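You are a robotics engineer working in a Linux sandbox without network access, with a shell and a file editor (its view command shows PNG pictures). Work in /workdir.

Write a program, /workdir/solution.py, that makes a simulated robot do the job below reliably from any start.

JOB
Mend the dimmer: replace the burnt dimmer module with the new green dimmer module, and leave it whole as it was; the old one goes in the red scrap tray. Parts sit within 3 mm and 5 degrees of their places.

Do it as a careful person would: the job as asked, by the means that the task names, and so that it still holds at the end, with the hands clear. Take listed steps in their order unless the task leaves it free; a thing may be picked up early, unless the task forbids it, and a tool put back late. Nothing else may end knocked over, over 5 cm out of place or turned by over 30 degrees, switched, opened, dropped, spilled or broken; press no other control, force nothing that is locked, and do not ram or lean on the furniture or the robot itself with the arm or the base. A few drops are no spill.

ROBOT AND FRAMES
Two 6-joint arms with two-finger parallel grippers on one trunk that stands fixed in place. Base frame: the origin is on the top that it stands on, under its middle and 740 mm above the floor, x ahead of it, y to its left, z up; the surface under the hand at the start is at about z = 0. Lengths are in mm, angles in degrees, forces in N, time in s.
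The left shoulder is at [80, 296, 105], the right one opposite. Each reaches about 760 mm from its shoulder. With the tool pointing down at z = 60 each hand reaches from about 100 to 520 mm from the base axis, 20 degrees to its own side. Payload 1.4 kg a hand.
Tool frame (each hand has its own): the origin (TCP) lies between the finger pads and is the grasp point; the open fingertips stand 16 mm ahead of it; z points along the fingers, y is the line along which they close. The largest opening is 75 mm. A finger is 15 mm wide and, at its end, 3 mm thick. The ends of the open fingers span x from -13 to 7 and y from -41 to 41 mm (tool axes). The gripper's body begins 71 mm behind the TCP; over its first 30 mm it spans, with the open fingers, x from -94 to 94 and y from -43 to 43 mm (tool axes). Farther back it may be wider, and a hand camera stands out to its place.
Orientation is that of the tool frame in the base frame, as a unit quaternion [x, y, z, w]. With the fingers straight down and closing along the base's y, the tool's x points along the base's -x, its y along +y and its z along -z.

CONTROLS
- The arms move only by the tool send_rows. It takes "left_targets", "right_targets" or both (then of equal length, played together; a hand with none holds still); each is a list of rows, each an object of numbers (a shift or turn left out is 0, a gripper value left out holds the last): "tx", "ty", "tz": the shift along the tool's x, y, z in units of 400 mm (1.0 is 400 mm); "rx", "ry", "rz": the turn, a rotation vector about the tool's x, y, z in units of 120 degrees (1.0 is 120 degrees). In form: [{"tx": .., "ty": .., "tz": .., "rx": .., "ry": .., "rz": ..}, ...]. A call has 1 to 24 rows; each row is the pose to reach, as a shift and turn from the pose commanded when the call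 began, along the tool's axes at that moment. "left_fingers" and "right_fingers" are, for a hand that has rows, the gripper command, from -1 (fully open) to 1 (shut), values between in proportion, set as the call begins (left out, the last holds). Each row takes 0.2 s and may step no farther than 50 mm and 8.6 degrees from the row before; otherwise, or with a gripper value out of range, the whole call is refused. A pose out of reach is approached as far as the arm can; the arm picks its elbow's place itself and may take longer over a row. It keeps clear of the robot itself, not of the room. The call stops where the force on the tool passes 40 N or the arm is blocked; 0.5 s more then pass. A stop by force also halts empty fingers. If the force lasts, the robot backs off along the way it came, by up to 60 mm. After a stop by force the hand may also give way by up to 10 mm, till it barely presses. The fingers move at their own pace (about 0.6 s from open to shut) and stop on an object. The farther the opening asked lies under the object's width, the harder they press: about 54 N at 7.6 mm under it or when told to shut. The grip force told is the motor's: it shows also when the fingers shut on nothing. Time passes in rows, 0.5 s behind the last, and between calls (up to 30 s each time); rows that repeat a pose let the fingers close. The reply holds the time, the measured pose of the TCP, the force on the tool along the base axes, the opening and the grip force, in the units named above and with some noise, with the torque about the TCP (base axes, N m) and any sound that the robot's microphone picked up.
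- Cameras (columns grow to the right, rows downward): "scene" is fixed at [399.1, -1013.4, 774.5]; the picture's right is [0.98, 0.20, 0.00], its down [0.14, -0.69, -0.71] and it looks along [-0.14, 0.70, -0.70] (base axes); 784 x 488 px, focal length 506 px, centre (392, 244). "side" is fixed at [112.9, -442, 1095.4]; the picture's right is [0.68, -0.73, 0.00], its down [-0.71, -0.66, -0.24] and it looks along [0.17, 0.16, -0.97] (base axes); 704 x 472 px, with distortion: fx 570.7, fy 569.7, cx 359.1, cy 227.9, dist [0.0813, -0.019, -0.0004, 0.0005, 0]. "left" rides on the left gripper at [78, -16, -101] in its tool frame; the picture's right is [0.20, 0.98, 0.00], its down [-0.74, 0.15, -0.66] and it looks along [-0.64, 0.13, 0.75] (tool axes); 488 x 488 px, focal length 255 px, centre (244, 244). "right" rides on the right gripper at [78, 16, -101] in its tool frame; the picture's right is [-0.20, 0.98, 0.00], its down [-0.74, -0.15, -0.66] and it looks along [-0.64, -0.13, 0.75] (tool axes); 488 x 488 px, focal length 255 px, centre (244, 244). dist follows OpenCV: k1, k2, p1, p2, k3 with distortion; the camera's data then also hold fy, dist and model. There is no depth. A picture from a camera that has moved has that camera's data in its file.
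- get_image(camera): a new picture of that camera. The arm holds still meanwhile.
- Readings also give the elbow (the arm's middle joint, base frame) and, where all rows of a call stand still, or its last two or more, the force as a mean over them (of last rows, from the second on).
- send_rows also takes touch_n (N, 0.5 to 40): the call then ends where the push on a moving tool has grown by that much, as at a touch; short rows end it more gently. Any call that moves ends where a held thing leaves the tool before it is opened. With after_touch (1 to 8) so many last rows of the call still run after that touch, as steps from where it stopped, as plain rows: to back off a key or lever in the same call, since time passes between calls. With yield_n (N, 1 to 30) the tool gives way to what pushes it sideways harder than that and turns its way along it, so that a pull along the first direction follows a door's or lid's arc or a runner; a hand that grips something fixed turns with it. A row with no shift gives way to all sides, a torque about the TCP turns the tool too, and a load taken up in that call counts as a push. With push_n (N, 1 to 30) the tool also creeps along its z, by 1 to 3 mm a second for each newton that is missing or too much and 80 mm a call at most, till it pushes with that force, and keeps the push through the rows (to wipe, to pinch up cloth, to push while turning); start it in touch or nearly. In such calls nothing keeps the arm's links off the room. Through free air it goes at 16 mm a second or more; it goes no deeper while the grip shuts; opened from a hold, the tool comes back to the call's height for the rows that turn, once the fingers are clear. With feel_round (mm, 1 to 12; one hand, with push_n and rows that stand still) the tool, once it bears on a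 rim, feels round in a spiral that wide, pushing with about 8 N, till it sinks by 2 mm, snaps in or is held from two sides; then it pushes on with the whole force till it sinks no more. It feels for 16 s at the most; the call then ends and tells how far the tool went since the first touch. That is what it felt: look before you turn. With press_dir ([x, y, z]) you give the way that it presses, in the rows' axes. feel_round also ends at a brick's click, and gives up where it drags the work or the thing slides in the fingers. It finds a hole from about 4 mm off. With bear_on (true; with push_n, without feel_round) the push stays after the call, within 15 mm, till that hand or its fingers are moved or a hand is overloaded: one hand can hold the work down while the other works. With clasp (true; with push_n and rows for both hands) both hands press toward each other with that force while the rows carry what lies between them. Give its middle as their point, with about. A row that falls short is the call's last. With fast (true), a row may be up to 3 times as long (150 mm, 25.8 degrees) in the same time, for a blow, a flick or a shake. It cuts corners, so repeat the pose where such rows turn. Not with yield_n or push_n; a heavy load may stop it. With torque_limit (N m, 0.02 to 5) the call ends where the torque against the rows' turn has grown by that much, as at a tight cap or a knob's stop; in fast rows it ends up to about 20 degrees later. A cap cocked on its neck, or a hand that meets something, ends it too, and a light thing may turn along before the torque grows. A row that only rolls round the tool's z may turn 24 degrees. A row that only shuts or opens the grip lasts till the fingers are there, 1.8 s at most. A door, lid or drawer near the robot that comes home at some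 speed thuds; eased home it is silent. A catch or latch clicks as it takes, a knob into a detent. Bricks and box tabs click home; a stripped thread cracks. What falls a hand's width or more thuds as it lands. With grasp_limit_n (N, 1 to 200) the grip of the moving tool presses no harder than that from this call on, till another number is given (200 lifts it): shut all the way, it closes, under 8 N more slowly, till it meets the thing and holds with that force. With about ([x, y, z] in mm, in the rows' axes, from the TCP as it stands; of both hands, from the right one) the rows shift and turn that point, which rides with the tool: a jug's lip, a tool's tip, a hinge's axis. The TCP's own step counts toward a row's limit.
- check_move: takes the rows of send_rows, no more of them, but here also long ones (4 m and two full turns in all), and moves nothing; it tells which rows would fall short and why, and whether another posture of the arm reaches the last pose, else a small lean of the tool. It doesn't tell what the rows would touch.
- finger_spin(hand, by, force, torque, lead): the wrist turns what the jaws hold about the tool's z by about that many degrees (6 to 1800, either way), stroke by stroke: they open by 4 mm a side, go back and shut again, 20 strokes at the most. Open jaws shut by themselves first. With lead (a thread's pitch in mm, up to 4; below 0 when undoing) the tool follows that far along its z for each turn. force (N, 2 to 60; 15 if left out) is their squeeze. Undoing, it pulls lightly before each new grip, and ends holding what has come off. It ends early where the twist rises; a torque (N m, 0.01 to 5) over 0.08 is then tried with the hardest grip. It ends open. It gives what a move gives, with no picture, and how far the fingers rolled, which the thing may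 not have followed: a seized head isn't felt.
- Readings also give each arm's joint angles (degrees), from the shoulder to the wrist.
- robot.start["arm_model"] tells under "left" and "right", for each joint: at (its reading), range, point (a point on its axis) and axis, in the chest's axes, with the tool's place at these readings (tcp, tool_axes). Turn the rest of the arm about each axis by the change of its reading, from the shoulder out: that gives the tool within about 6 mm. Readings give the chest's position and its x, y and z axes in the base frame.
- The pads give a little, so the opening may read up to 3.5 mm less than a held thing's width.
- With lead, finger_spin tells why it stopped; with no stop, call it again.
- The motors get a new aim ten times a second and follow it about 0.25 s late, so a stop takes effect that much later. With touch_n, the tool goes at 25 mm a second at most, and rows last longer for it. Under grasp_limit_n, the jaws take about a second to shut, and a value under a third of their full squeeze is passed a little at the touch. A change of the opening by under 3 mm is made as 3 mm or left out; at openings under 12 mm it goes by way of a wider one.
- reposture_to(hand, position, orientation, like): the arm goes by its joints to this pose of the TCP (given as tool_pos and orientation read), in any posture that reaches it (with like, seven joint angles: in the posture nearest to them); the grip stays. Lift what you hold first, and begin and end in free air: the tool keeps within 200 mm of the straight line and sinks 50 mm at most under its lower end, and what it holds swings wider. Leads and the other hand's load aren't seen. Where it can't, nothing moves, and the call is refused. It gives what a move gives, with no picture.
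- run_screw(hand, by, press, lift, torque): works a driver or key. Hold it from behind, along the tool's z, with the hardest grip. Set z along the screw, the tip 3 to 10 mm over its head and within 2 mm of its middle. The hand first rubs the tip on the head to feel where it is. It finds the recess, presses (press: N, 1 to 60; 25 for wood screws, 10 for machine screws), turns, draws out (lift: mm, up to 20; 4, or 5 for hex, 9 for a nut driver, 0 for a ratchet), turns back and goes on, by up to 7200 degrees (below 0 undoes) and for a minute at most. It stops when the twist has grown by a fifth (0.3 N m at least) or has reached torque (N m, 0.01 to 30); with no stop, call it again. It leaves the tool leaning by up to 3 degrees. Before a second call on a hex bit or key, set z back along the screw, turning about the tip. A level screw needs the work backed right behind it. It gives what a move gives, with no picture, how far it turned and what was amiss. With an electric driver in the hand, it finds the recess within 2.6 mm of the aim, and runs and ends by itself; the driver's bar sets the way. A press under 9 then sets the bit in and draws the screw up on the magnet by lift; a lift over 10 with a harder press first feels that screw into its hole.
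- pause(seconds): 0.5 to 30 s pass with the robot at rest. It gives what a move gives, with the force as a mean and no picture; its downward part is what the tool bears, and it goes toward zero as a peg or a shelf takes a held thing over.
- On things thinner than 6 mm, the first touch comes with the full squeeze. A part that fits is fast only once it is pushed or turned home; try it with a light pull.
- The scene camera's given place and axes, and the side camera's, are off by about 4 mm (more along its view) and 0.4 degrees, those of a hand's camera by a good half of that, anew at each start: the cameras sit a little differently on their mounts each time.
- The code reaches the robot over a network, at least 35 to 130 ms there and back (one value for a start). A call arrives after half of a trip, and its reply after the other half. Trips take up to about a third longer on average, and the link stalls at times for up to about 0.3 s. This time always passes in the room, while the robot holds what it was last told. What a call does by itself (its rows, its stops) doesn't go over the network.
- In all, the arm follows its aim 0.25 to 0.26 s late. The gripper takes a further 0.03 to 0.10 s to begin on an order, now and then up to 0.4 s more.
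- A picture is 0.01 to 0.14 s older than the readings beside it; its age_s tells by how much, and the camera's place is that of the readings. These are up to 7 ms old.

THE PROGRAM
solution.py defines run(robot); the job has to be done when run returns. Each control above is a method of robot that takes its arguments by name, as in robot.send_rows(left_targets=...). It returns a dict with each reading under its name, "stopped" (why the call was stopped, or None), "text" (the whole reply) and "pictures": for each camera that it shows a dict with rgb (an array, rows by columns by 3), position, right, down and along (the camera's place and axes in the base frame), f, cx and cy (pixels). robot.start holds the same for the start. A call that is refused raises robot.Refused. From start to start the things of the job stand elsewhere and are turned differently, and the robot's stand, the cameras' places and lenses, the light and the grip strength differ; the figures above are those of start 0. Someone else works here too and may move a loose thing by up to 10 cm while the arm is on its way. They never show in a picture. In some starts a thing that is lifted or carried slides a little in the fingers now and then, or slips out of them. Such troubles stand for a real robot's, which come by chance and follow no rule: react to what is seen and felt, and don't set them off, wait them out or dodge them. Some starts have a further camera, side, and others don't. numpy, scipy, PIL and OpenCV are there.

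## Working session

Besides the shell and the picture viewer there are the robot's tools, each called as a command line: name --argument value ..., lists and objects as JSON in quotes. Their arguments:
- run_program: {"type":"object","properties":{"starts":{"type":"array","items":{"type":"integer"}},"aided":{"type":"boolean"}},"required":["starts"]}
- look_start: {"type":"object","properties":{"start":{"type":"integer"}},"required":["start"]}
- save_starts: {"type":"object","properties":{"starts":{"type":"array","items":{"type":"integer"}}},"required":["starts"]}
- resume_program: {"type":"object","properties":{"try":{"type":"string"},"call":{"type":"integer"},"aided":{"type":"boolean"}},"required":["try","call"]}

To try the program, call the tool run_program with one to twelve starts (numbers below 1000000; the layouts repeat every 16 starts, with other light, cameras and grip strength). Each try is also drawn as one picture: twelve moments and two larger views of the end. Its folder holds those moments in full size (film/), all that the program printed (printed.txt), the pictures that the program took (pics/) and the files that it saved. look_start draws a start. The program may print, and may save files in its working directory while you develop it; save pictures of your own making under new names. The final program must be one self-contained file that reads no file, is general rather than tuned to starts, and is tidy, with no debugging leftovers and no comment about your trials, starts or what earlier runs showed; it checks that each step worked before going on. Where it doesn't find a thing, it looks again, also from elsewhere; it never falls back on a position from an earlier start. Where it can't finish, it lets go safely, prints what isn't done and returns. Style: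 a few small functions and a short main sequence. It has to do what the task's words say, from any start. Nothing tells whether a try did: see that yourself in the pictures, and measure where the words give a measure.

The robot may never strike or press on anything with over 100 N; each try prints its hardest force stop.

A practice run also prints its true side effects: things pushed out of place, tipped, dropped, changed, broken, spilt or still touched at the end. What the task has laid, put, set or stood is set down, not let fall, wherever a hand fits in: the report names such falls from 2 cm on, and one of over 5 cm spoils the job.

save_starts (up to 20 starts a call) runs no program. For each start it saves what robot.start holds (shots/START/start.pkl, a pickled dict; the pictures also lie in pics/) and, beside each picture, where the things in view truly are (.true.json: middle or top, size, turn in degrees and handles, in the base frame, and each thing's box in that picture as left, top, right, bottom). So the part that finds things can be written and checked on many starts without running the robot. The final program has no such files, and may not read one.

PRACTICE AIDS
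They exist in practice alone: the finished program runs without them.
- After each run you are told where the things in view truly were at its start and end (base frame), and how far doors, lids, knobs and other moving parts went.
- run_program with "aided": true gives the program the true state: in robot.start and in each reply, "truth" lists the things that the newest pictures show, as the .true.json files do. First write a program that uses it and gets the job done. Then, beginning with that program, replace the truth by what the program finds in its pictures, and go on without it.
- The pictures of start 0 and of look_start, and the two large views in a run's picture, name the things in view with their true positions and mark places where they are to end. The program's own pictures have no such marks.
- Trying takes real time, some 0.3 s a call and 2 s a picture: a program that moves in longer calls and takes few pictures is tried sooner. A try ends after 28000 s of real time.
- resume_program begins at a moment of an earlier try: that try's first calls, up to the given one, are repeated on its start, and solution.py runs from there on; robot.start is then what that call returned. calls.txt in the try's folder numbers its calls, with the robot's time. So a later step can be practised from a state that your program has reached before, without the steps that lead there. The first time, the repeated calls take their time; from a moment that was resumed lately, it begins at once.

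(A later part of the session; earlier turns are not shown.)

```bash
cd /workdir/src; cat b_arm.py g_bench.py
```

```text
# ---------------------------------------------------------------- the arms

UPPER, FORE, WRIST, BEND = 264, 252.25, 74, 13.76
REACH = np.array([44, 0, 166.3])
LIMITS = np.array([[-150, 150], [-88, 118], [15, 175], [-88, 88], [-88, 88], [-118, 118]])
STIFFNESS = np.array([80, 80, 80, 10, 10, 10.])    # N m a radian
STICTION = np.array([.22, .75, .7, .65, .72, .45])    # degrees by which a turning joint trails its aim
LAG = 148    # mm; much farther behind its aim, the arm counts as blocked
TIP = shift(z=16)


def links(side, q):
    """Shoulder, elbow, wrist joint and wrist centre, and the tool's pose, at joint angles q."""
    swing, lift, bend, pitch, sway, roll = np.moveaxis(np.asarray(q, float), -1, 0)
    slopes = np.radians([lift, lift + bend - BEND, lift + bend + pitch])
    out = np.r_[[0 * swing], (np.sin(slopes).T * [UPPER, FORE, WRIST]).T].cumsum(0) + 20
    up = np.r_[[0 * swing], (np.cos(slopes).T * [UPPER, FORE, WRIST]).T].cumsum(0) + 105
    joints = np.stack([60 + out * np.cos(np.radians(swing)), 300 * side + out * np.sin(np.radians(swing)), up], -1)
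    R = (turn('z', swing) @ turn('y', lift + bend + pitch) @ turn('x', -sway) @ turn('z', roll))[..., :3, :3]
    return joints, pose(R, joints[3] + R @ REACH)


def fk(side, q):
    return links(side, q)[1]


def ik(side, T):
    """Joint angles for tool poses; out of reach, the elbow reads as straight."""
    x, y, z = np.moveaxis(T[..., :3, 3] - T[..., :3, :3] @ REACH - (60, 300 * side, 105), -1, 0)
    swing = np.degrees(np.arctan2(y, x))
    R = turn('z', -swing) @ T
    pitch = np.arctan2(R[..., 0, 2], R[..., 2, 2]) % (2 * np.pi)
    out, up = np.hypot(x, y) - 20 - WRIST * np.sin(pitch), z - WRIST * np.cos(pitch)
    bend = np.arccos(np.clip((out ** 2 + up ** 2 - UPPER ** 2 - FORE ** 2) / (2 * UPPER * FORE), -1, 1))
    lift = np.arctan2(out, up) - np.arctan2(FORE * np.sin(bend), UPPER + FORE * np.cos(bend))
    sway, roll = np.arcsin(R[..., 1, 2].clip(-1, 1)), np.arctan2(R[..., 1, 0], R[..., 1, 1])
    return np.stack([swing, *np.degrees([lift, bend, pitch - lift - bend, sway, roll])], -1) + [0, 0, BEND, -BEND, 0, 0]


def slack(q):
    """Degrees left to the nearest joint limit."""
    return np.minimum(q - LIMITS[:, 0], LIMITS[:, 1] - q).min(-1)


def pressing(side, q, force, point):
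    """The joints' aims that press this point of the tool straight down, and how far the tool lags behind them."""
    z = (fk(side, q[..., None, :] + np.r_[np.zeros((1, 6)), np.eye(6) * 1e-3]) @ point)[..., 2, 3]
    aims = q - force * (z[..., 1:] - z[..., :1]) * np.degrees(1) ** 2 / STIFFNESS
    return aims, norm(fk(side, aims) - fk(side, q), axis=(-1, -2))


def hand_balls(side, opening):
    """The gripper and its camera as balls (x, y, z, radius) in the tool's frame, the fingers first."""
    finger = [(-3, 1, 11, 6), (-8, 2, -5, 11), (-8, 5, -25, 13), (-28, 5, -25, 13),
              (-8, 10, -50, 17), (-38, 10, -50, 17), (-70, 10, -55, 17)]
    half = [(x, y + opening / 2, z, r) for x, y, z, r in finger]
    half += [(x, max(28, opening / 2 + 14), -78, 20) for x in (-12, -44, -76)]
    return np.array([(x, y * s, z, r) for x, y, z, r in half for s in (-1, 1)] + [(-44, 0, z, 34) for z in (-90, -125, -160)]
                    + [(84, -16 * side, -106, 20), (50, -11 * side, -112, 10), (20, -7 * side, -118, 10)])


class Arm:
    """All places are in the frame of this arm's own readings, which its camera shares."""

    def __init__(self, robot, name):
        self.robot, self.name, self.side = robot, name, 1 if name == 'left' else -1
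        self.load, self.held, self.heard, self.skew = None, None, '', np.eye(4)
        self.read(robot.start)
        picture = Picture(robot.start['pictures'][name])
        self.told = self.mount = inv(self.pose) @ picture.pose
        self.calibrated = .5
        self.own(picture)
        self.anchor()

    def anchor(self):
        """Make the pose that the tool has the commanded one."""
        self.aim, self.goal, self.drag = self.pose, self.q, np.zeros(6)
        self.read(self.robot.reposture_to(hand=self.name, position=self.aim[:3, 3].tolist(), like=self.joints,
                                          orientation=Rotation.from_matrix(self.aim[:3, :3]).as_quat().tolist()))

    def read(self, reply):
        self.pose = pose(Rotation.from_quat(reply[self.name + '_orientation']).as_matrix(), reply[self.name + '_tool_pos'])
        self.q, self.width = ik(self.side, self.pose), reply[self.name + '_gripper_width']
        self.force, self.joints = np.array(reply[self.name + '_force']), list(reply[self.name + '_joint angles'])
        self.heard += ''.join(line for line in reply['text'].split('\n') if line.startswith('heard'))

    def balls(self, q, opening):
        """Centres and radii of balls that fill the hand, its load and the limbs, at joint angles q."""
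        (shoulder, elbow, wrist, centre), tool = links(self.side, q)
        hand = hand_balls(self.side, opening)
        if self.load:
            points = apply(self.held, np.r_[self.load.shape.corners[::2], self.load.shape.rim[::20, :3]])
            hand = np.r_[hand, np.c_[points, np.zeros(len(points))]]
        limbs = [shoulder + (elbow - shoulder) * t for t in np.linspace(.55, 1, 4)]
        limbs += [elbow + (wrist - elbow) * t for t in np.linspace(.2, 1, 5)]
        limbs += [centre - 62 * (turn('z', q[..., 0]) @ turn('y', q[..., 1:4].sum(-1)))[..., :3, 0]]
        centres = np.concatenate([apply(tool, hand[:, :3]), np.stack(limbs, -2)], -2)
        return apply(self.skew, centres), np.r_[hand[:, 3], [42] * 9, 35]

    def send(self, rows, **options):
        """Command these joint angles, one set a row."""
        for start in range(0, len(rows), 24):
            way = fk(self.side, rows[start:start + 24])
            steps = [untwist(T) / np.repeat([400, 120], 3) for T in inv(self.aim) @ way]
            targets = [dict(zip(('tx', 'ty', 'tz', 'rx', 'ry', 'rz'), step.tolist())) for step in steps]
            reply = self.robot.send_rows(**{self.name + '_targets': targets}, **options)
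            self.read(reply)
            self.aim = way[-1]
            if reply['stopped']:
                self.aim, self.goal, self.drag = self.pose, self.q, np.zeros(6)
                raise Trouble(f"the {self.name} arm was stopped: {reply['stopped']}")
            if 'out of reach' in reply['text']:
                self.anchor()
                raise Trouble(f'the {self.name} arm fell short')

    def run(self, way, pace=32):
        """Go through these joint angles at pace mm a row, leading each joint by its friction."""
        if slack(np.array(way)).min() < -1.5:
            raise Trouble(f'the {self.name} arm cannot reach there')
        rows = []
        for q in way:
            T = fk(self.side, np.linspace(self.goal, q, 9))
            steps = np.abs([untwist(U) for U in inv(T[:-1]) @ T[1:]])
            count = 8 * max(norm(steps[:, :3], axis=1).max() / pace, norm(steps[:, 3:], axis=1).max() / min(pace / 2, 5.5))
            for goal in np.linspace(self.goal, q, int(count) + 2)[1:]:
                drag = (self.drag + 10 * (goal - self.goal)).clip(-STICTION, STICTION)
                rows += [self.goal + drag] * bool(pace > 8 and abs(drag - self.drag).sum() > 1) + [goal + drag]
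                self.goal, self.drag = goal, drag
        self.send(rows + rows[-1:] * 2)

    def glide(self, *poses, pace=8):
        """Move by straight lines from where the tool is through these poses."""
        way = []
        for start, end in zip((self.pose, *poses), poses):
            v = untwist(inv(start) @ end)
            way += [start @ twist(v * t) for t in np.linspace(0, 1, int(norm(v) / 15) + 2)[1:]]
        self.run(ik(self.side, np.array(way)) + self.goal - self.q, pace)

    def settle(self, T):
        """Come down to T with each joint turning the same way every time, which repeats closely."""
        high, near, low = ik(self.side, shift(z=(18, 6, 0)) @ T)
        back = np.where(low > near - .005, 1, -1) * (1, 2, 2, 2, 2, 2)
        start = ik(self.side, shift(z=max(0, T[2, 3] + 12 - self.pose[2, 3])) @ self.pose)
        self.run(np.array([start, high - back, near, low]) + self.goal - self.q, 5)

    def press(self, force):
        """Press straight down with the load, or else with the fingertips."""
        aims, lag = pressing(self.side, self.q, force, self.held if self.load else TIP)
        self.run([self.q + (aims - self.q) * LAG / max(lag, LAG)], 6)

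    def relax(self):
        if self.force[2] > 12:
            self.press(6)
        self.press(0)

    def grip(self, opening):
        if opening == 0 or abs(opening - self.width) > 3:
            self.send([self.goal + self.drag] * 5, **{self.name + '_fingers': float(1 - 2 * opening / 75)})

    def own(self, picture):
        """Give a hand picture its camera's true place, found from the open fingers, and leave the fingers out."""
        if self.width > 73 and self.calibrated < .9:
            tool, share = fit(picture, FINGERS, self.pose, (14, 10, 6, 4, 3, 2), (3, 3, 3, .2, .2, .2))
            if share > self.calibrated:
                self.mount, self.calibrated = inv(tool) @ picture.pose, share
        picture.pose = self.pose @ self.mount
        picture.clear[335:] = 0
        for s in BOTH:
            picture.hide(self.pose, (FINGER + (0, self.width / 2, 0)) * (1, s, 1))
        self.picture = picture

    def look(self):
        picture = Picture(self.robot.get_image(camera=self.name)['pictures'][self.name])
        self.pose = picture.pose @ inv(self.told)
        self.q = ik(self.side, self.pose)
        self.own(picture)
        return picture


# ---------------------------------------------------------------- the bench: what lies where, and keeping clear of it

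POSTS = np.array([(25 - .35 * z, 0, z, 24) for z in range(90, 600, 25)] + [(0, 0, z, 45) for z in (15, 55)]
                 + [(-145, 40 * s, 665, 65) for s in BOTH] + [(60, 300 * s, z, 42) for s in BOTH for z in (20, 60, 105)])
CELL, CORNER = 10, np.array([-300, -900])
CELLS = np.dstack([*np.mgrid[:120, :180] * CELL + CORNER[:, None, None], np.zeros((120, 180))])
HOVER = shift(z=60)
VIEWS = ((0, 0), (0, 85), (0, -85), (80, 0), (-80, 0))


class Thing:
    """grip is the height of the tool's origin in a grasp; seat and fitted tell how a part sits on the dimmer."""

    def __init__(self, name, shape, grip=0, seat=0, fitted=None):
        self.name, self.shape, self.grip, self.seat, self.fitted = name, shape, grip, seat, fitted
        self.pose = None


def tucked(swing, lift):
    return np.array([swing, lift, 95, 70, 0, 0.])


def gap(one, other):
    (a, ra), (b, rb) = one, other
    square = (a ** 2).sum(-1)[..., :, None] + (b ** 2).sum(-1)[..., None, :] - 2 * a @ np.swapaxes(b, -1, -2)
    return (np.sqrt(square.clip(0)) - ra[:, None] - rb).min((-1, -2))


def outside(thing, points):
    """How far the points lie outside the thing's hull."""
    return (apply(inv(thing.pose), points) @ thing.shape.hull[:, :3].T - thing.shape.hull[:, 3]).max(-1)


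def cell(grid, points):
    at = ((points[..., :2] - CORNER) / CELL + .5).clip(0, np.array(grid.shape) - 1).astype(int)
    return grid[at[..., 0], at[..., 1]]


class Bench:
    def __init__(self, robot):
        self.robot, self.arms = robot, [Arm(robot, 'left'), Arm(robot, 'right')]
        self.leaflet = Thing('leaflet', LEAFLET)
        self.things, self.holder, self.rng = [], None, np.random.default_rng(0)
        self.bare = np.zeros(CELLS.shape[:2], bool)
        self.heights = self.wall = None
        self.free_air = np.vstack([arm.balls(arm.q, arm.width)[0] for arm in self.arms])

    def other(self, arm):
        return self.arms[arm is self.arms[0]]

    def note(self, picture, arm=None):
        """Leave the robot out of a picture and note where it shows bare bench."""
        picture.hide_balls(POSTS[:, :3], POSTS[:, 3])
        for each in self.arms:
            if each is not arm:
                picture.hide_balls(*each.balls(each.q, each.width))
        near = norm(CELLS - picture.pose[:3, 3], axis=-1) < (330 if arm else 2000)
        self.bare |= near & (picture.classes(np.eye(4), CELLS) == BENCH)
        return picture

    def chart(self):
        """Reckon with clutter wherever no bare bench was seen, and with a wall behind the leaflet where the bench ends."""
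        known = np.any([self.bare] + [outside(thing, CELLS) < 50 for thing in self.things], 0)
        self.heights = 60 * cv2.dilate(np.uint8(~known), np.ones((5, 5), 'u1'))
        ways = (self.leaflet.pose @ turn('z', np.arange(-20, 21, 4)))[:, :3, 1]
        bench = CELLS[cv2.erode(np.uint8(self.bare), np.ones((5, 5), 'u1'), borderValue=0) > 0]
        free = np.r_[bench, self.free_air, apply(self.leaflet.pose, LEAFLET.corners)]
        self.wall = ways, (free @ ways.T).max(0) + 20

    def look(self, arm):
        """A hand picture; the pose of the load in the hand is fitted anew, and the load is left out."""
        picture = self.note(arm.look(), arm)
        self.chart()
        if arm.load:
            shape = arm.load.shape
            if arm.width < 2 * shape.size[1] - 6:
                raise Trouble(f'the {arm.load.name} has left the fingers')
            found, share = best_fit(picture, shape, arm.pose @ arm.held, reaches=(6, 4, 3, 2, 2))
            log('  held', arm.load.name, share, untwist(inv(arm.pose) @ found @ DOWN))
            if share > .6:
                arm.held = inv(arm.pose) @ found
            picture.hide(arm.pose @ arm.held, np.r_[shape.rim, shape.marks][:, :3] * (1.04, 1.04, 1))
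        return picture

    def survey(self, wanted):
        """Find these things roughly, from the first pictures and from more with the arms drawn back."""
        fixed = [name for name in ('scene', 'side') if name in self.robot.start['pictures']]
        pictures = [self.note(Picture(self.robot.start['pictures'][name])) for name in fixed]
        pictures += [self.note(arm.picture, arm) for arm in self.arms]
        leaflet = self.leaflet
        leaflet.pose, _ = search(pictures, LEAFLET, (350, 0), (420, 750))
        self.things = [leaflet]
        self.chart()
        for arm in self.arms:
            self.rest(arm)
        pictures += [self.note(Picture(self.robot.get_image(camera=name)['pictures'][name])) for name in fixed]
        self.things, doubtful = [], []
        for thing in [leaflet] + wanted:
            thing.pose, score = search(pictures, thing.shape, (350, 0), (420, 750))
            log('survey', thing.name, score, untwist(thing.pose))
            self.things.append(thing)
            doubtful += [thing] * bool(score < .3 and thing is not leaflet)
            for picture in pictures:
                picture.hide(thing.pose, LEAFLET.rim[::9, :3] if thing is leaflet else thing.shape.corners)
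        self.chart()
        for thing in doubtful:
            self.sweep(thing)

    def clearance(self, arm, q, beside=(), opening=75):
        """The least gap round the arm at each q; the fingers may come close to the things beside them."""
        centres, radii = balls = arm.balls(q, opening)
        other = self.other(arm)
        gaps = [gap(balls, (POSTS[:, :3], POSTS[:, 3])) - 20]
        if other is self.holder or not beside:
            gaps.append(gap(balls, other.balls(other.q, other.width)) - (0 if other is self.holder else 15))
        apart = [outside(thing, centres) - radii - 20 * (thing.shape is LEAFLET) for thing in self.things if thing not in beside]
        floor = centres[..., 2] - radii - (0 if beside else cell(self.heights, centres))
        if beside:
            floor = floor[..., np.r_[8:26, -10:0]] + 10
        wall = (self.wall[1] - centres @ self.wall[0].T).min(-1) - radii
        return np.min(gaps + [each.min(-1) for each in apart + [floor, wall]], 0)

    def room(self, arm, tools, beside):
        """How well the arm can work at these tool poses and above them: up to 40, below 0 if it can't."""
        q = ik(arm.side, np.array([tools, HOVER @ tools]))
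        room = np.minimum(3 * slack(q).min(0) - 6, 40)
        able = room > 0
        if able.any():
            room[able] = np.minimum(room[able], self.clearance(arm, q[:, able], beside).min(0))
        return room

    def travel(self, arm, goal):
        """Go to a tool pose or to joint angles by a short way that keeps clear."""
        start, goal = arm.q, ik(arm.side, goal) if goal.shape == (4, 4) else goal
        routes = np.array([np.linspace(start, goal, 4), [start, tucked(start[0], -35), tucked(goal[0], -35), goal]])
        for spread in (20, 20, 12, 12, 6, 0):
            q = np.linspace(routes[:, :-1], routes[:, 1:], 14, axis=2)
            gaps = self.clearance(arm, q, opening=arm.width)
            need = max(gaps[0, (0, -1), (0, -1)].min(), -30)
            lengths = norm(np.diff(routes, axis=1) * (1, 1, 1, .4, .4, .2), axis=-1)
            best = (lengths * (1 + ((25 - gaps).clip(0) ** 2).mean(-1) / 25)).sum(1).argmin()
            route, least = routes[best], gaps[best].min()
            if not spread or least > min(25, need - 2) and (best == 0 or len(routes) > 2):
                break
            noise = self.rng.normal(size=(60, 4, 6)) * self.rng.uniform(.3, 1.5, (60, 1, 1)) * (.6, 1, 1, .5, .3, .3) * spread
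            noise[..., 3] -= (noise[..., 1] + noise[..., 2]) / 2
            routes = np.r_[route[None], (routes[:2].repeat(30, 0) if len(routes) == 2 else route) + noise * np.c_[[0, 1, 1, 0]]]
            routes[:, 1:3] = routes[:, 1:3].clip(*(LIMITS + (2, -2)).T)
        log('  travel', arm.name, 'spread', spread, 'least', least, 'ends', need)
        if least < min(0, need - 15):
            raise Trouble(f'no clear way for the {arm.name} arm')
        arm.run(route[1:], 24 if arm.load else 32)

    def back_off(self, arm):
        """Step into the most room while the arm is close to something."""
        ways = turn('z', np.arange(0, 360, 20)[:, None]) @ turn('y', (0, -35, -70))
        for _ in range(4):
            steps = np.r_[[arm.q], ik(arm.side, shift(*30 * ways[..., :3, 0].reshape(-1, 3).T) @ arm.pose)]
            gaps = np.minimum(self.clearance(arm, steps, opening=arm.width), 10 * slack(steps))
            if gaps[0] > min(15, gaps.max() - 3):
                return
            arm.run([steps[gaps.argmax()]], 12)

    def rest(self, arm):
        q = np.array([tucked(swing * arm.side, lift) for swing in range(-30, 91, 10) for lift in (-20, -45)])
        q = q[(self.clearance(arm, q).clip(max=45) - .2 * abs(q[:, 0] - 60 * arm.side) + .2 * q[:, 1]).argmax()]
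        if abs(q - arm.q).max() > 5:
            self.back_off(arm)
            self.travel(arm, q)

    def use(self, arm):
        """Make way for this arm."""
        if self.other(arm) is not self.holder:
            self.rest(self.other(arm))

    def spot(self, picture, thing, span=150):
        """Update the thing's pose from a hand picture, if it shows the thing within span of its last place."""
        found, share = fit(picture, thing.shape, thing.pose)
        if share < .88:
            for each in self.things:
                if each is not thing and each.shape.colour == thing.shape.colour and each.shape is not LEAFLET:
                    picture.hide(each.pose, each.shape.corners)
            guess, score = search([picture], thing.shape, thing.pose[:3, 3], (span, span), 12)
            swivel = heading(inv(guess) @ thing.pose)
            guess = guess @ turn('z', swivel if thing.shape is KNOB else 180 * round(swivel / 180))
            found, share = max((found, share), best_fit(picture, thing.shape, guess, reaches=(12, 8, 6, 4, 3, 2, 2)),
                               key=lambda result: result[1])
        log('  spot', thing.name, share, untwist(found), picture=(picture, thing.shape, found))
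        if share > .7 and found[2, 2] > .98 and abs(found[2, 3]) < 40:
            thing.pose = found
            return True

    def locate(self, arm, thing, tool):
        """Bring the tool to this pose relative to the thing, as the hand camera shows the thing."""
        for x, y in VIEWS:
            view = level(thing.pose) @ tool
            view = level(view) @ shift(-x, y) @ inv(level(view)) @ view
            q = ik(arm.side, view)
            if slack(q) > 0 and (x == y == 0 or self.clearance(arm, q) > 5):
                self.travel(arm, q)
                if self.spot(self.look(arm), thing):
                    return
        raise Lost(thing)

    def sweep(self, thing):
        """Look for a thing with both hand cameras, all over their reach."""
        views = [(arm, np.array([swing * arm.side, lift, bend, 178 - lift - bend, 0, 0]))
                 for arm in self.arms if arm is not self.holder
                 for swing in range(-60, 121, 30) for lift, bend in ((-10, 118), (25, 76))]
        last = thing.pose
        for arm, q in sorted(views, key=lambda view: norm((fk(view[0].side, view[1]) - last)[:2, 3])):
            if self.clearance(arm, q, [thing]) > 10:
                self.use(arm)
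                self.travel(arm, q)
                thing.pose = flat(*arm.pose[:2, 3], heading(last))
                if self.spot(self.look(arm), thing, 220):
                    return
                thing.pose = last
        raise Trouble(f'the {thing.name} is nowhere to be seen')

    def free_places(self, thing):
        """Poses on bare bench for the thing, and the space that it would have round it."""
        others = np.min([outside(each, CELLS) for each in self.things if each is not thing], 0)
        bare = self.bare | (outside(thing, CELLS) < 40)
        space = np.minimum(cv2.distanceTransform(np.uint8(bare), cv2.DIST_L2, 3) * CELL + 15, others)
        x, y = CELLS[::3, ::3][space[::3, ::3] > 15 + thing.shape.size[1]].T[:2]
        near = np.hypot(x - 60, abs(y) - 300) < 520
        places = flat(x[near, None], y[near, None], np.arange(0, 360, 30)).reshape(-1, 4, 4)
        return places, cell(space, apply(places, thing.shape.corners)).min(-1)
```

```bash
cd /workdir/src; cat h_job.py; cat ../dev/log.py
```

```text
# ---------------------------------------------------------------- the job

GRASPS = [(turn('z', yaw) @ turn('y', lean) @ DOWN, lean) for lean in (0, -20, -35, -50) for yaw in (0, 180)]
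HOLDS = np.array([end @ shift(60.5, 0, EAR) @ turn('z', toward) @ turn('y', lean) @ turn('z', spin - toward) @ DOWN @ inv(TIP)
                  for end in (np.eye(4), HALF) for toward in range(-60, 61, 20) for lean in (25, 32, 40)
                  for spin in (-105, -90, -75, 75, 90, 105)])
PULLS = shift(z=[53] * 2 + [29] * 4) @ turn('z', (90, -90, 0, 180, 0, 180)) @ turn('y', [0] * 4 + [-20] * 2) @ DOWN


def tipped(x, y, z, rise):
    """A module with its lowest corner (x, y, z) from its seat's far corner, and the opposite sides raised."""
    corner = NEW.size * (1, 1, 0)
    slope = np.degrees(rise / 2 / corner[:2])
    return shift(*corner + (x, y, z)) @ turn('x', -slope[1]) @ turn('y', slope[0]) @ shift(*-corner)


class Job(Bench):
    def __init__(self, robot):
        super().__init__(robot)
        self.dimmer, self.tray = Thing('dimmer', WHOLE, EAR + 21), Thing('scrap tray', TRAY)
        self.knob = Thing('knob', KNOB, 19, KNOB_SEAT, WHOLE)
        self.cover = Thing('cover', COVER, 21, EAR, COVERED)
        self.old = Thing('burnt module', OLD, 26, FLOOR, BASE.under(OLD, FLOOR))
        self.new = Thing('new module', NEW, 26, FLOOR, BASE.under(NEW, FLOOR))
        self.stack([self.old, self.cover, self.knob])
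        self.home = self.worker = self.ear = None

    def stack(self, parts):
        self.parts, self.dimmer.shape = parts, parts[-1].fitted if parts else BASE

    def carrier(self, thing):
        return next((arm for arm in self.arms if arm.load is thing), None)

    def support(self, thing):
        """What has to be seen in order to grasp a thing, and the thing's pose on that."""
        return (self.dimmer, shift(z=thing.seat)) if thing in self.parts else (thing, np.eye(4))

    def grasps(self, thing, arms):
        """Each way to hold a thing: arm, tool pose on the thing, and a toll for leaning.

        A pull would tip the base, so the knob is taken across it and the cover near the held ear."""
        middle, toll = shift(z=thing.grip), .3 if thing in (self.old, self.dimmer) else 1
        if thing is self.knob and thing in self.parts:
            middle = middle @ turn('z', 90)
        if thing is self.cover and thing in self.parts:
            middle = middle @ shift(8 * np.sign(self.ear[0, 3]))
        return [(arm, middle @ grasp, toll * abs(lean)) for arm in arms for grasp, lean in GRASPS]

    def choose(self, thing, goals, beside):
        """The best arm and grasp, if possible one that also serves at one of the goals."""
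        seen, on = self.support(thing)
        arms = [self.other(self.holder)] if self.holder else self.arms
        options = []
        for arm, grasp, toll in self.grasps(thing, arms):
            here = self.room(arm, (level(seen.pose) @ on @ grasp)[None], [seen])[0]
            there = self.room(arm, goals @ grasp, [thing] + beside).max()
            if here > -15 and slack(ik(arm.side, level(seen.pose) @ on @ grasp)) > 2:
                options.append((3 * min(here, 15) + (min(there, 15) if there > 0 else -25) - toll + 3 * (arm is self.worker), arm, grasp))
        if not options:
            raise Lost(seen)
        log('choose', thing.name, [(round(o[0]), o[1].name) for o in options])
        return max(options, key=lambda option: option[0])[1:]

    def station(self):
        """A place for the dimmer, an arm and a hold, such that the other arm can pull off knob and cover."""
        here, (free, space) = level(self.dimmer.pose), self.free_places(self.dimmer)
        places, options = np.r_[here[None], free[space > 30]], []
        either = lambda merits: np.minimum(merits[:2].max(0), merits[2:].max(0))
        for worker, holder in (self.arms, self.arms[::-1]):
            room = np.array([self.room(worker, places @ tool, [self.dimmer]) for tool in PULLS])
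            able = np.flatnonzero(either(room) > 0)
            q = ik(holder.side, places[able, None] @ HOLDS)
            at, hold = np.nonzero(slack(q) > 10)
            some = np.argsort(self.rng.random(len(at)) * able[at].clip(max=1))[:30000]
            q, at, hold = q[at[some], hold[some]], able[at[some]], HOLDS[hold[some]]
            aims, lag = pressing(holder.side, q, 31, TIP)
            merit = np.min([3 * slack(aims) - 5, LAG + 15 - lag, 3 * slack(ik(holder.side, places[at] @ HOVER @ hold))], 0)
            q, at, hold, aims, merit = (each[merit > 0][:3000] for each in (q, at, hold, aims, merit))
            if len(q):
                gaps = [gap(worker.balls(ik(worker.side, np.array([places[at] @ tool, places[at] @ HOVER @ tool])), 65),
                            holder.balls(q, 0)).min(0) for tool in PULLS]
                merit = np.min([merit, either(np.minimum(room[:, at], gaps)), self.clearance(holder, q, [self.dimmer], 0),
                                gap(holder.balls(aims, 0), (POSTS[:, :3], POSTS[:, 3])) - 35], 0).clip(max=22)
                worth = merit + 6 * (at == 0) - .01 * norm(places[at, :2, 3] - here[:2, 3], axis=1)
                best = (worth - .02 * abs(heading(inv(here) @ places[at]))).argmax()
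                options += [(worth[best], places[at[best]], holder, hold[best])] * bool(merit[best] > 0)
                log('station', holder.name, len(q), merit[best], worth[best], untwist(places[at[best]])[[0, 1, 5]], at[best] == 0, hold[best][:3, 2])
        if not options:
            raise Trouble('no place where both hands can work on the dimmer')
        return max(options, key=lambda option: option[0])[1:]

    def hold(self):
        """Press the base down by an ear, after moving the dimmer to where that can be done."""
        if self.holder:
            return
        if self.home is None:
            arm, grasp = self.choose(self.dimmer, level(self.dimmer.pose)[None], [])
            self.use(arm)
            self.locate(arm, self.dimmer, HOVER @ grasp)
            self.home = level(self.dimmer.pose)
        place, arm, hold = self.station()
        if self.carrier(self.dimmer) or norm(untwist(inv(place) @ level(self.dimmer.pose))) > 1:
            self.move(self.dimmer, place)
        self.use(arm)
        self.travel(arm, level(self.dimmer.pose) @ HOVER @ hold)
        arm.grip(0)
        self.locate(arm, self.dimmer, HOVER @ hold)
        self.descend(arm, self.dimmer, shift(z=-2) @ hold)
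        for force in (6, 18, 30, 31):
            arm.press(force)
        self.holder, self.ear = arm, inv(self.dimmer.pose) @ arm.pose
        if not self.spot(self.look(arm), self.dimmer, 30) or norm((inv(self.dimmer.pose) @ arm.pose - hold)[:3, 3]) > 7:
            raise Trouble("the holding hand is not on the base's ear")
        log('hold', untwist(inv(hold) @ inv(self.dimmer.pose) @ arm.pose), arm.force)
        self.ear = inv(self.dimmer.pose) @ arm.pose

    def let_go(self):
        arm = self.holder
        if arm:
            self.holder, arm.skew = None, np.eye(4)
            arm.relax()
            arm.glide(shift(z=25) @ arm.pose)
            self.back_off(arm)

    def descend(self, arm, thing, tool):
        """Come down to this tool pose on a thing, with a last look from just above."""
        if self.holder:
            self.holder.skew = thing.pose @ self.ear @ inv(self.holder.pose)
        if norm((thing.pose @ tool - arm.pose)[:2, 3]) > 12:
            self.travel(arm, shift(z=arm.pose[2, 3] - (thing.pose @ tool)[2, 3]) @ thing.pose @ tool)
        for _ in range(3):
            arm.glide(thing.pose @ shift(z=26) @ tool, pace=12)
            if not self.spot(self.look(arm), thing):
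                raise Trouble(f'the {thing.name} is not where it was seen')
            miss = untwist(inv(arm.pose) @ thing.pose @ shift(z=26) @ tool)
            log('  descend miss', miss)
            if norm(miss[:2]) < 5 and abs(miss[5]) < 4:
                return arm.glide(thing.pose @ shift(z=20) @ tool, thing.pose @ tool)
            if norm(miss[:2]) > 12:
                break
        raise Trouble(f'the {thing.name} has moved')

    def take(self, thing, goals, beside):
        """Grasp a thing and lift it, pulling it off if it sits on the dimmer."""
        arm, grasp = self.choose(thing, goals, beside)
        seen, on = self.support(thing)
        self.worker = arm
        self.use(arm)
        arm.grip(min(75, 2 * thing.shape.size[1] + 24))
        self.locate(arm, seen, HOVER @ on @ grasp)
        self.descend(arm, seen, on @ grasp)
        arm.grip(0)
        log('take', thing.name, arm.name, arm.width, untwist(inv(grasp) @ inv(seen.pose @ on) @ arm.pose))
        if abs(arm.width + 1 - 2 * thing.shape.size[1]) > 4:
            raise Trouble(f'the grasp of the {thing.name} failed')
        start, thing.pose = arm.pose, seen.pose @ on
        if thing in self.parts:
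            if thing not in (self.old, self.new):
                self.pull(arm, thing)
            self.stack(self.parts[:-1])
        else:
            self.things.remove(thing)
        arm.load, arm.held = thing, inv(start) @ thing.pose
        lift = max(35, self.dimmer.shape.size[2] + 15 - on[2, 3]) if seen is not thing else 35
        arm.glide(shift(z=max(lift, arm.pose[2, 3] - start[2, 3])) @ start)
        self.look(arm)
        return arm

    def pull(self, arm, thing):
        start, arm.heard = arm.pose, ''
        for height in range(8, 90, 8):
            arm.run([ik(arm.side, shift(z=height) @ start)], 4)
            log('  pull', height, (arm.pose - start)[:3, 3], arm.force, self.holder.force, arm.heard)
            if 'pop' in arm.heard:
                return
            if arm.force[2] < -32 or arm.pose[2, 3] > start[2, 3] + 28:
                break
        arm.run([ik(arm.side, start)], 4)
        raise Trouble(f'the {thing.name} did not come off')

    def release(self, arm):
        """Let go of the load and rise; returns it."""
        thing = arm.load
        arm.relax()
        thing.pose = arm.pose @ arm.held
        arm.grip(min(75, arm.width + 18))
        arm.load = None
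        arm.glide(shift(z=20) @ arm.pose, HOVER @ arm.pose, pace=12)
        return thing

    def set_down(self, arm, place, lift=35):
        """Carry the load over this place, lower it until it stands, and let go."""
        tool = place @ inv(arm.held)
        self.travel(arm, shift(z=lift) @ tool)
        arm.glide(shift(z=10) @ tool)
        for _ in range(8):
            height = arm.pose[2, 3]
            arm.run([ik(arm.side, shift(z=-6) @ fk(arm.side, arm.goal))], 3)
            log('  lower', (arm.pose - tool)[:3, 3], arm.force)
            if height - arm.pose[2, 3] < 3:
                break
        self.things.append(self.release(arm))

    def park(self, arm, goals, beside):
        """Set the load down near by, where an arm can take it on to one of the goals."""
        thing, grasp = arm.load, inv(arm.held)
        thing.pose = level(arm.pose @ arm.held)
        places, space = self.free_places(thing)
        merit = np.minimum(self.room(arm, places @ grasp, [thing]), space - 15)
        places, merit = places[merit > 0], merit[merit > 0]
        arm.load, holder, self.holder = None, self.holder, None
        onward = [np.minimum(self.room(then, places @ tool, [thing]), room) - toll
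                  for then, tool, toll in self.grasps(thing, self.arms)
                  for room in [self.room(then, goals @ tool, [thing] + beside).max()] if room > 0]
        arm.load, self.holder = thing, holder
        if not len(places) or not onward:
            raise Trouble(f'no place for the {thing.name}')
        merit = merit.clip(max=30) + np.max(onward, 0).clip(max=25) + 100 * (np.max(onward, 0) > -15)
        merit -= .05 * norm(places[:, :2, 3] - thing.pose[:2, 3], axis=1) + .03 * abs(heading(inv(thing.pose) @ places))
        log('park', thing.name, merit.max(), untwist(places[merit.argmax()]))
        self.set_down(arm, places[merit.argmax()])

    def bring(self, thing, goals, beside):
        """Get a thing into a hand that reaches one of the goals, if need be by way of the bench."""
        for _ in range(3):
            arm = self.carrier(thing) or self.take(thing, goals, beside)
            self.let_go()
            self.use(arm)
            room = self.room(arm, goals @ inv(arm.held), [thing] + beside)
            if room.max() > 0:
                return arm, (room.clip(max=25) - np.linspace(0, 5, len(goals))).argmax()
            self.park(arm, goals, beside)
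        raise Trouble(f'no arm can bring the {thing.name} to its place')

    def move(self, thing, place):
        arm, _ = self.bring(thing, place[None], [])
        self.set_down(arm, place)

    def take_off(self, part):
        seat = lambda: (level(self.dimmer.pose) @ shift(z=part.seat))[None]
        if part in self.parts:
            self.hold()
            self.take(part, seat(), [self.dimmer])
        if self.carrier(part):
            self.park(self.carrier(part), seat(), [self.dimmer])

    def scrap(self):
        """Take the burnt module out and set it down in the tray."""
        spots = np.array([flat(x, 0, yaw, FLOOR) for x in (0, -15, 15) for yaw in range(0, 360, 30)])
        arm, best = self.bring(self.old, level(self.tray.pose) @ spots, [self.tray])
        self.locate(arm, self.tray, shift(z=50) @ spots[best] @ inv(arm.held))
        self.set_down(arm, self.tray.pose @ spots[best], 45)
        picture = self.look(arm)
        on_top = picture.classes(self.old.pose, OLD.rim[:, :3] * (.6, .6, 0) + (0, 0, 18))
        if np.isin(on_top, (RED, BENCH)).mean() > .4 or not self.spot(picture, self.tray, 30) or outside(self.tray, self.old.pose[None, :3, 3] + (0, 0, 10)) > -5:
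            raise Trouble('the burnt module is not in the tray')
        self.things.remove(self.old)

    def offset(self, arm):
        """The pose of the load relative to the dimmer, from a new picture."""
        picture = self.look(arm)
        found, share = best_fit(picture, self.dimmer.shape, self.dimmer.pose, doubt=(10, 10, 10, .4, .4, 3))
        if share > .7:
            self.dimmer.pose = found
        elif not self.spot(picture, self.dimmer):
            raise Trouble('the dimmer is not where it was seen')
        log('  offset', share, untwist(inv(self.dimmer.pose) @ arm.pose @ arm.held), arm.force, picture=(picture, self.dimmer.shape, found))
        return inv(self.dimmer.pose) @ arm.pose @ arm.held

    def insert(self, arm, way, tolerance, entered):
        """Line the load up at the first pose of the way, follow the rest, and try again until it has entered."""
        bias = np.zeros(2)
        for _ in range(8):
            hover, gain = shift(*bias) @ way[0], 1
            arm.settle(self.dimmer.pose @ hover @ inv(arm.held))
            for _ in range(6):
                miss = untwist(inv(self.offset(arm)) @ hover)
                if norm(miss[:2]) < tolerance and abs(miss[2]) < 1.5 and abs(miss[5]) < 1:
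                    break
                arm.settle(arm.pose @ arm.held @ twist(miss * gain) @ inv(arm.held))
                gain = 1 if norm(miss[:3]) > 4 else .7
            arm.glide(*(self.dimmer.pose @ shift(*bias) @ T @ inv(arm.held) for T in way[1:]), pace=3)
            reached = self.offset(arm)
            if reached[2, 3] < entered:
                return
            bias = (bias - .4 * reached[:2, 3]).clip(-1.5, 1.5)
            arm.relax()
        raise Trouble(f'the {arm.load.name} does not go in')

    def snap(self, arm):
        arm.heard = ''
        for force in (5, 11, 16, 21, 25, 29, 32):
            arm.press(force)
            log('  press', force, arm.force, arm.heard)
            if 'snap' in arm.heard:
                return
        raise Trouble(f'the {arm.load.name} did not snap home')

    def put_on(self, part):
        """Fit a part to the dimmer and check that it sits in its place."""
        if part not in self.parts:
            seats = shift(z=part.seat) @ turn('z', [0, 180] if part is self.new else [0])
            arm, best = self.bring(part, level(self.dimmer.pose) @ seats, [self.dimmer])
            self.locate(arm, self.dimmer, shift(z=self.dimmer.shape.size[2] + 22 - part.seat) @ seats[best] @ inv(arm.held))
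            self.travel(arm, self.dimmer.pose @ shift(z=self.dimmer.shape.size[2] + 18 - part.seat) @ seats[best] @ inv(arm.held))
            if part is self.new:
                facing = turn('z', 180 * (arm.held[0, 0] > 0))
                way = [(-3, -3, RIM + 4, 6), (-3, -3, RIM - 3, 6), (2, 1.5, RIM - 3, 6), (5, 3.5, RIM - 4, 3),
                       (7, 5, RIM - 5, 0), (7, 5, RIM - 10, 0)]
                self.insert(arm, [seats[best] @ shift(z=-FLOOR) @ facing @ tipped(*step) @ facing for step in way], 1.5, RIM - 3)
            else:
                way, entered = ((SHAFT + 2, SHAFT - 6), SHAFT - 3) if part is self.knob else ((RIM + 10, RIM - 6), RIM - 1.5)
                self.insert(arm, [shift(z=z) for z in way], .6, entered)
                self.snap(arm)
            self.release(arm)
            self.stack(self.parts + [part])
        self.check(part)

    def check(self, part):
        arm = self.worker
        self.use(arm)
        self.locate(arm, self.dimmer, inv(level(self.dimmer.pose)) @ arm.pose)
        seat = self.dimmer.pose @ shift(z=part.seat)
        found, share = best_fit(arm.picture, part.shape, seat)
        log('check', part.name, share, untwist(inv(seat) @ found), picture=(arm.picture, part.shape, found))
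        if share < .6 or abs(untwist(inv(seat) @ found)).max() > 3:
            raise Trouble(f'the {part.name} does not sit in its place')

    def put_back(self):
        if self.carrier(self.dimmer) or norm(untwist(inv(self.home) @ level(self.dimmer.pose))) > 25:
            self.move(self.dimmer, self.home)

    def recover(self):
        """After a mishap: ease off, lift the working hand, and note a load that has been lost."""
        for arm in self.arms:
            if arm is self.holder:
                continue
            if arm.load and arm.width < 2 * arm.load.shape.size[1] - 6:
                arm.load.pose = level(arm.pose @ arm.held)
                self.things.append(arm.load)
                arm.load = None
            if arm.pose[2, 3] < 80:
                arm.relax()
                if not arm.load and arm.width > 10:
                    arm.grip(min(75, arm.width + 18))
                arm.glide(shift(z=95 - arm.pose[2, 3]) @ arm.pose)
            if not arm.load:
                arm.grip(75)
        self.let_go()

    def attempt(self, step, *things):
        """Whether the step worked, within a few tries."""
        trouble = None
        for _ in range(6):
            try:
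                if trouble:
                    self.recover()
                if isinstance(trouble, Lost):
                    self.sweep(trouble.thing)
                step(*things)
                return True
            except (Trouble, self.robot.Refused) as error:
                trouble = error
                print('trouble:', trouble)
        return False

    def finish(self):
        """Set down whatever is held and take both hands away."""
        self.let_go()
        for arm in self.arms:
            if arm.load:
                self.park(arm, (arm.pose @ arm.held)[None], [])
        for arm in self.arms:
            self.rest(arm)


def run(robot):
    job = Job(robot)
    steps = [('find the things', job.survey, [job.tray, job.dimmer, job.new]),
             ('take the knob off', job.take_off, job.knob),
             ('take the cover off', job.take_off, job.cover),
             ('put the burnt module in the tray', job.scrap),
             ('fit the new module', job.put_on, job.new),
             ('fit the cover', job.put_on, job.cover),
             ('fit the knob', job.put_on, job.knob),
             ('put the dimmer back', job.put_back)]
    while steps and (log('STEP', steps[0][0]) or job.attempt(*steps[0][1:])):
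        steps.pop(0)
    if steps:
        print('not done:', ', '.join(step[0] for step in steps))
        job.attempt(job.recover)
    if not job.attempt(job.finish):
        print('not done: take the hands away')


import pickle as _pk, base64 as _b64
np.set_printoptions(precision=2, suppress=True, linewidth=200)
_N = [0]; _S = dict(calls=0, truth=None, clock=0, fresh=False)
def log(*a, picture=None):
    tag = ''
    if picture:
        p, shape, W = picture; tag = f'[p{_N[0]}]'
        _pk.dump(dict(data=p.data, pose=p.pose, clear=np.packbits(p.clear), W=W, rim=shape.rim, marks=shape.marks, solids=shape.solids, size=shape.size, colour=shape.colour), open(f'p{_N[0]}.pkl', 'wb')); _N[0] += 1
    if a[0] == 'STEP': tag += f" call {_S['calls']} t {_S['clock']}"
    print(*[round(x, 2) if isinstance(x, float) else x for x in a], tag)
def tru():
    if _S['truth']:
        print('      true:', ' | '.join(f"{t['name'].replace('dimmer ', '')} {np.round(t['centre']).astype(int)} y{t['yaw']:.0f} t{t.get('tilt', 0)}" for t in _S['truth'] if 'dimmer' in t['name'] and 'centre' in t))
class Spy:
    def __init__(s, robot): s.r, s.start, s.Refused = robot, robot.start, robot.Refused
    def __getattr__(s, name):
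        def call(**k):
            _S['calls'] += 1
            rep = getattr(s.r, name)(**k); _S['clock'] = rep.get('clock', _S['clock'])
            t = rep.get('truth')
            if t: _S['truth'] = t['things'] if isinstance(t, dict) else t
            extra = [l for l in rep['text'].split('\n') if l.startswith('heard')]
            if extra or rep['stopped']: print('      !!', _S['calls'], name, extra, rep['stopped'])
            return rep
        return call
_run = run
def run(robot): _run(Spy(robot))
def run(robot):
    import io, contextlib, traceback
    buf = io.StringIO()
    try:
        with contextlib.redirect_stdout(buf): _run(Spy(robot))
    finally:
        text = buf.getvalue(); open('log.txt', 'w').write(text)
        lines = text.split('\n'); step = ''
        for i, l in enumerate(lines):
            if l.startswith('STEP'): step = l[5:].split('  ')[0]
            if l.startswith(('trouble', 'not done')): print(f'L{i + 1}', step, '|', l[:130])
        pulls = [l for l in lines if l.startswith(('  pull', '  press'))]
        print('pops/snaps after:', [(a.split()[0], a.split(']')[1 if 'pull' in a else 0].split()[-1]) for a, b in zip(pulls, pulls[1:]) if 'heard' in b and 'heard' not in a])
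```

```bash
cd /workdir/runs; ls 033_start9 | head -20; grep -n "STEP" 033_start9/log.txt; awk '/STEP fit the cover/{f=1} f' 033_start9/log.txt | cut -c1-190 | head -90
```

```text
calls.txt
film
film.png
log.txt
p0.pkl
p1.pkl
p10.pkl
p100.pkl
p101.pkl
p102.pkl
p103.pkl
p104.pkl
p105.pkl
p106.pkl
p107.pkl
p108.pkl
p109.pkl
p11.pkl
p110.pkl
p111.pkl
1:STEP find the things  call 2 t 1.6
8:STEP take the knob off  call 8 t 14.1
52:STEP take the cover off  call 71 t 156.5
66:STEP put the burnt module in the tray  call 89 t 190.3
82:STEP fit the new module  call 114 t 239.6
105:STEP fit the cover  call 141 t 298.6
STEP fit the cover  call 141 t 298.6
choose cover [(20, 'left'), (60, 'left'), (40, 'left'), (25, 'left'), (9, 'left')] 
  travel right spread 20 least 29.12 ends 29.12 
  travel left spread 20 least 35.28 ends 35.28 
  spot cover 1.0 [362.96 302.63   1.15  -1.32  -1.95 118.99] [p24]
  spot cover 1.0 [362.63 301.56   1.61  -1.67  -2.26 119.15] [p25]
  descend miss [ 0.27 -0.03  1.91 -0.12  0.17  0.12] 
take cover left 58.2 [ 0.92 -0.51  1.17  0.31  0.22  0.51] 
  held cover 0.9 [  0.06   0.35  19.76  -0.6    0.44 179.57] 
  travel left spread 20 least 18.9 ends 18.9 
  held cover 0.8 [  0.07   0.42  19.71  -0.63   0.76 179.55] 
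  spot dimmer 1.0 [196.26 -49.75   2.33   0.18   0.31 129.8 ] [p26]
  travel left spread 20 least 18.0 ends 18.0 
  held cover 0.83 [  0.07   0.38  19.74  -0.56   0.57 179.57] 
  offset 1.0 [-0.29 -2.19 23.59 -0.03  0.55 -0.26] [-0.5 -2.   3.7] [p27]
  held cover 0.82 [  0.03   0.37  19.76  -0.55   0.51 179.56] 
  offset 1.0 [-0.2   1.79 24.43  0.31 -0.22 -0.02] [-0.2 -2.   6.4] [p28]
  held cover 0.88 [  0.06   0.37  19.75  -0.53   0.54 179.57] 
  offset 1.0 [ 0.61 -0.14 16.66 -0.31 -0.18 -0.01] [ 0.5 -0.3  0.7] [p29]
  held cover 0.89 [  0.03   0.35  19.75  -0.54   0.41 179.58] 
  offset 1.0 [ 0.63  0.43 20.33  0.04  0.13 -0.01] [-0.2  0.1  0. ] [p30]
  held cover 0.87 [  0.04   0.36  19.72  -0.51   0.45 179.58] 
  offset 1.0 [-1.89 -0.52 24.21 -0.08 -0.08  0.12] [-0.7 -0.9  2.4] [p31]
  held cover 0.88 [  0.05   0.33  19.72  -0.49   0.31 179.6 ] 
  offset 1.0 [ 0.37 -0.32 21.38 -0.16 -0.01 -0.04] [ 0.6 -0.1  0.1] [p32]
  held cover 0.83 [  0.01   0.37  19.77  -0.59   0.58 179.59] 
  offset 1.0 [ 0.21 -0.2  13.98  0.45  0.11  0.01] [ 1.  -1.8  6.6] [p33]
  held cover 0.88 [  0.03   0.36  19.73  -0.54   0.51 179.6 ] 
  offset 1.0 [-0.26 -0.53 17.43 -0.42 -0.1  -0.18] [ 0.2 -0.7  0.5] [p34]
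  held cover 0.83 [  0.04   0.34  19.73  -0.58   0.38 179.6 ] 
  offset 1.0 [-0.47  0.97 23.82  0.16  0.11  0.03] [-0.5 -0.4  1.9] [p35]
  held cover 0.89 [  0.02   0.36  19.75  -0.58   0.48 179.62] 
  offset 1.0 [ 0.78  0.12 19.86 -0.06  0.17  0.26] [-0.9  0.5  0. ] [p36]
  held cover 0.87 [ -0.04   0.4   19.79  -0.57   0.64 179.6 ] 
  offset 1.0 [-1.33  1.28 24.1  -0.13  0.29 -0.14] [-1.1 -0.9  3.9] [p37]
  held cover 0.88 [  0.01   0.39  19.77  -0.55   0.62 179.62] 
  offset 1.0 [ 0.18 -1.69 20.16 -0.01 -0.36 -0.08] [-1.1 -0.1  0.1] [p38]
  held cover 0.9 [  0.02   0.37  19.74  -0.56   0.49 179.61] 
  offset 1.0 [ 0.65  0.02 20.38 -0.04 -0.19 -0.15] [-0.2  0.4  0.5] [p39]
  held cover 0.83 [  0.     0.35  19.75  -0.56   0.45 179.65] 
  offset 1.0 [ 0.17 -0.23 13.79  0.05 -0.02  0.07] [ 0.5 -1.1  6.2] [p40]
  held cover 0.87 [  0.04   0.31  19.71  -0.61   0.23 179.64] 
  offset 1.0 [ 1.07  2.36 24.52  0.33  0.06 -0.21] [ 1.  -4.3  6.8] [p41]
  held cover 0.85 [ -0.01   0.35  19.75  -0.6    0.41 179.64] 
  offset 1.0 [-0.87  1.11 24.12 -0.06  0.14 -0.19] [ 0.5 -2.2  7.7] [p42]
  held cover 0.85 [  0.03   0.4   19.77  -0.66   0.68 179.64] 
  offset 1.0 [-0.21 -0.6  16.84 -0.49 -0.39 -0.04] [-1.8 -1.5  1.9] [p43]
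  held cover 0.85 [  0.01   0.37  19.76  -0.62   0.52 179.65] 
  offset 1.0 [-0.36  0.11 15.99 -0.28 -0.17 -0.18] [ 0.1 -1.   0.1] [p44]
  held cover 0.84 [  0.03   0.34  19.74  -0.57   0.39 179.66] 
  offset 1.0 [-0.5  -2.12 23.29  0.17  0.08 -0.01] [ 0.4 -0.8  0.9] [p45]
  held cover 0.83 [  0.08   0.33  19.7   -0.64   0.27 179.65] 
  offset 1.0 [-0.15  2.11 24.48  0.28  0.07  0.13] [-0.7 -1.6  4.2] [p46]
  held cover 0.83 [ -0.     0.38  19.8   -0.62   0.6  179.67] 
  offset 1.0 [ 0.19 -0.44 13.65 -0.3   0.15 -0.22] [-0.6 -0.5  5.4] [p47]
  held cover 0.87 [ -0.     0.36  19.75  -0.59   0.46 179.68] 
  offset 1.0 [-1.38  0.58 23.95 -0.15 -0.01  0.06] [ 0.9 -3.1  5.8] [p48]
  held cover 0.88 [  0.01   0.38  19.79  -0.62   0.58 179.68] 
  offset 1.0 [ 0.5  -1.04 16.43  0.01  0.35  0.02] [-0.3 -1.3  0.7] [p49]
  held cover 0.85 [  0.04   0.35  19.76  -0.63   0.36 179.67] 
  offset 1.0 [-0.87 -0.25 24.12  0.04 -0.24  0.11] [ 0.8 -2.3  5.1] [p50]
  held cover 0.85 [  0.05   0.38  19.77  -0.64   0.53 179.68] 
  offset 1.0 [ 1.15  0.97 17.76  0.06 -0.01 -0.12] [ 0.4 -0.9 -0.8] [p51]
  held cover 0.84 [  0.11   0.33  19.73  -0.61   0.33 179.7 ] 
  offset 1.0 [-0.23  0.15 20.96  0.04  0.01  0.18] [-0.2 -0.4  0. ] [p52]
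  held cover 0.83 [  0.05   0.39  19.79  -0.7    0.6  179.68] 
  offset 1.0 [ 0.18 -0.3  13.86 -0.13 -0.03 -0.2 ] [ 0.6 -1.4  6.5] [p53]
  held cover 0.84 [  0.04   0.38  19.78  -0.66   0.54 179.69] 
  offset 1.0 [-0.82  2.79 24.04  0.12  0.07 -0.07] [ 0.7 -3.5  8.1] [p54]
  held cover 0.89 [  0.03   0.39  19.76  -0.69   0.58 179.7 ] 
  offset 1.0 [ 0.07 -1.89 17.45 -0.03  0.03 -0.16] [-0.7 -0.9  3.6] [p55]
  held cover 0.86 [  0.01   0.34  19.77  -0.67   0.4  179.72] 
  offset 1.0 [-1.39  0.9  23.86 -0.07 -0.02 -0.22] [ 1.  -1.9  6.8] [p56]
  held cover 0.85 [  0.08   0.36  19.76  -0.76   0.49 179.71] 
  offset 1.0 [ 0.22  0.32 16.37  0.04 -0.    0.32] [0.3 0.8 0.7] [p57]
  held cover 0.9 [  0.08   0.34  19.74  -0.69   0.31 179.71] 
  offset 1.0 [ 0.25 -0.2  20.09  0.05  0.01 -0.03] [-0.7  0.6  0. ] [p58]
  held cover 0.88 [  0.03   0.34  19.74  -0.68   0.33 179.72] 
  offset 1.0 [-2.02  0.77 23.74 -0.13 -0.   -0.1 ] [ 0.2 -0.9  4. ] [p59]
  held cover 0.83 [  0.05   0.37  19.77  -0.76   0.56 179.73] 
  offset 1.0 [ 0.36 -0.06 13.69 -0.14  0.2   0.25] [ 1.2 -1.6  6.4] [p60]
  held cover 0.85 [  0.03   0.34  19.75  -0.74   0.43 179.74] 
  offset 1.0 [-1.01  3.38 24.25  0.15 -0.15 -0.01] [ 1.2 -3.3  8.7] [p61]
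  held cover 0.88 [  0.09   0.34  19.72  -0.77   0.42 179.73] 
  offset 1.0 [ 0.35 -1.1  16.59 -0.22  0.08 -0.05] [-0.4 -0.6  1.3] [p62]
  held cover 0.91 [  0.05   0.36  19.76  -0.77   0.45 179.73] 
  offset 1.0 [ 0.29 -0.37 19.81 -0.07 -0.01 -0.16] [ 0.8 -0.2  0. ] [p63]
  held cover 0.84 [  0.02   0.37  19.79  -0.76   0.57 179.76] 
  offset 1.0 [-0.5   2.17 24.08  0.01  0.12  0.15] [-0.7 -0.7  2.7] [p64]
  held cover 0.87 [  0.02   0.35  19.76  -0.73   0.38 179.74] 
```

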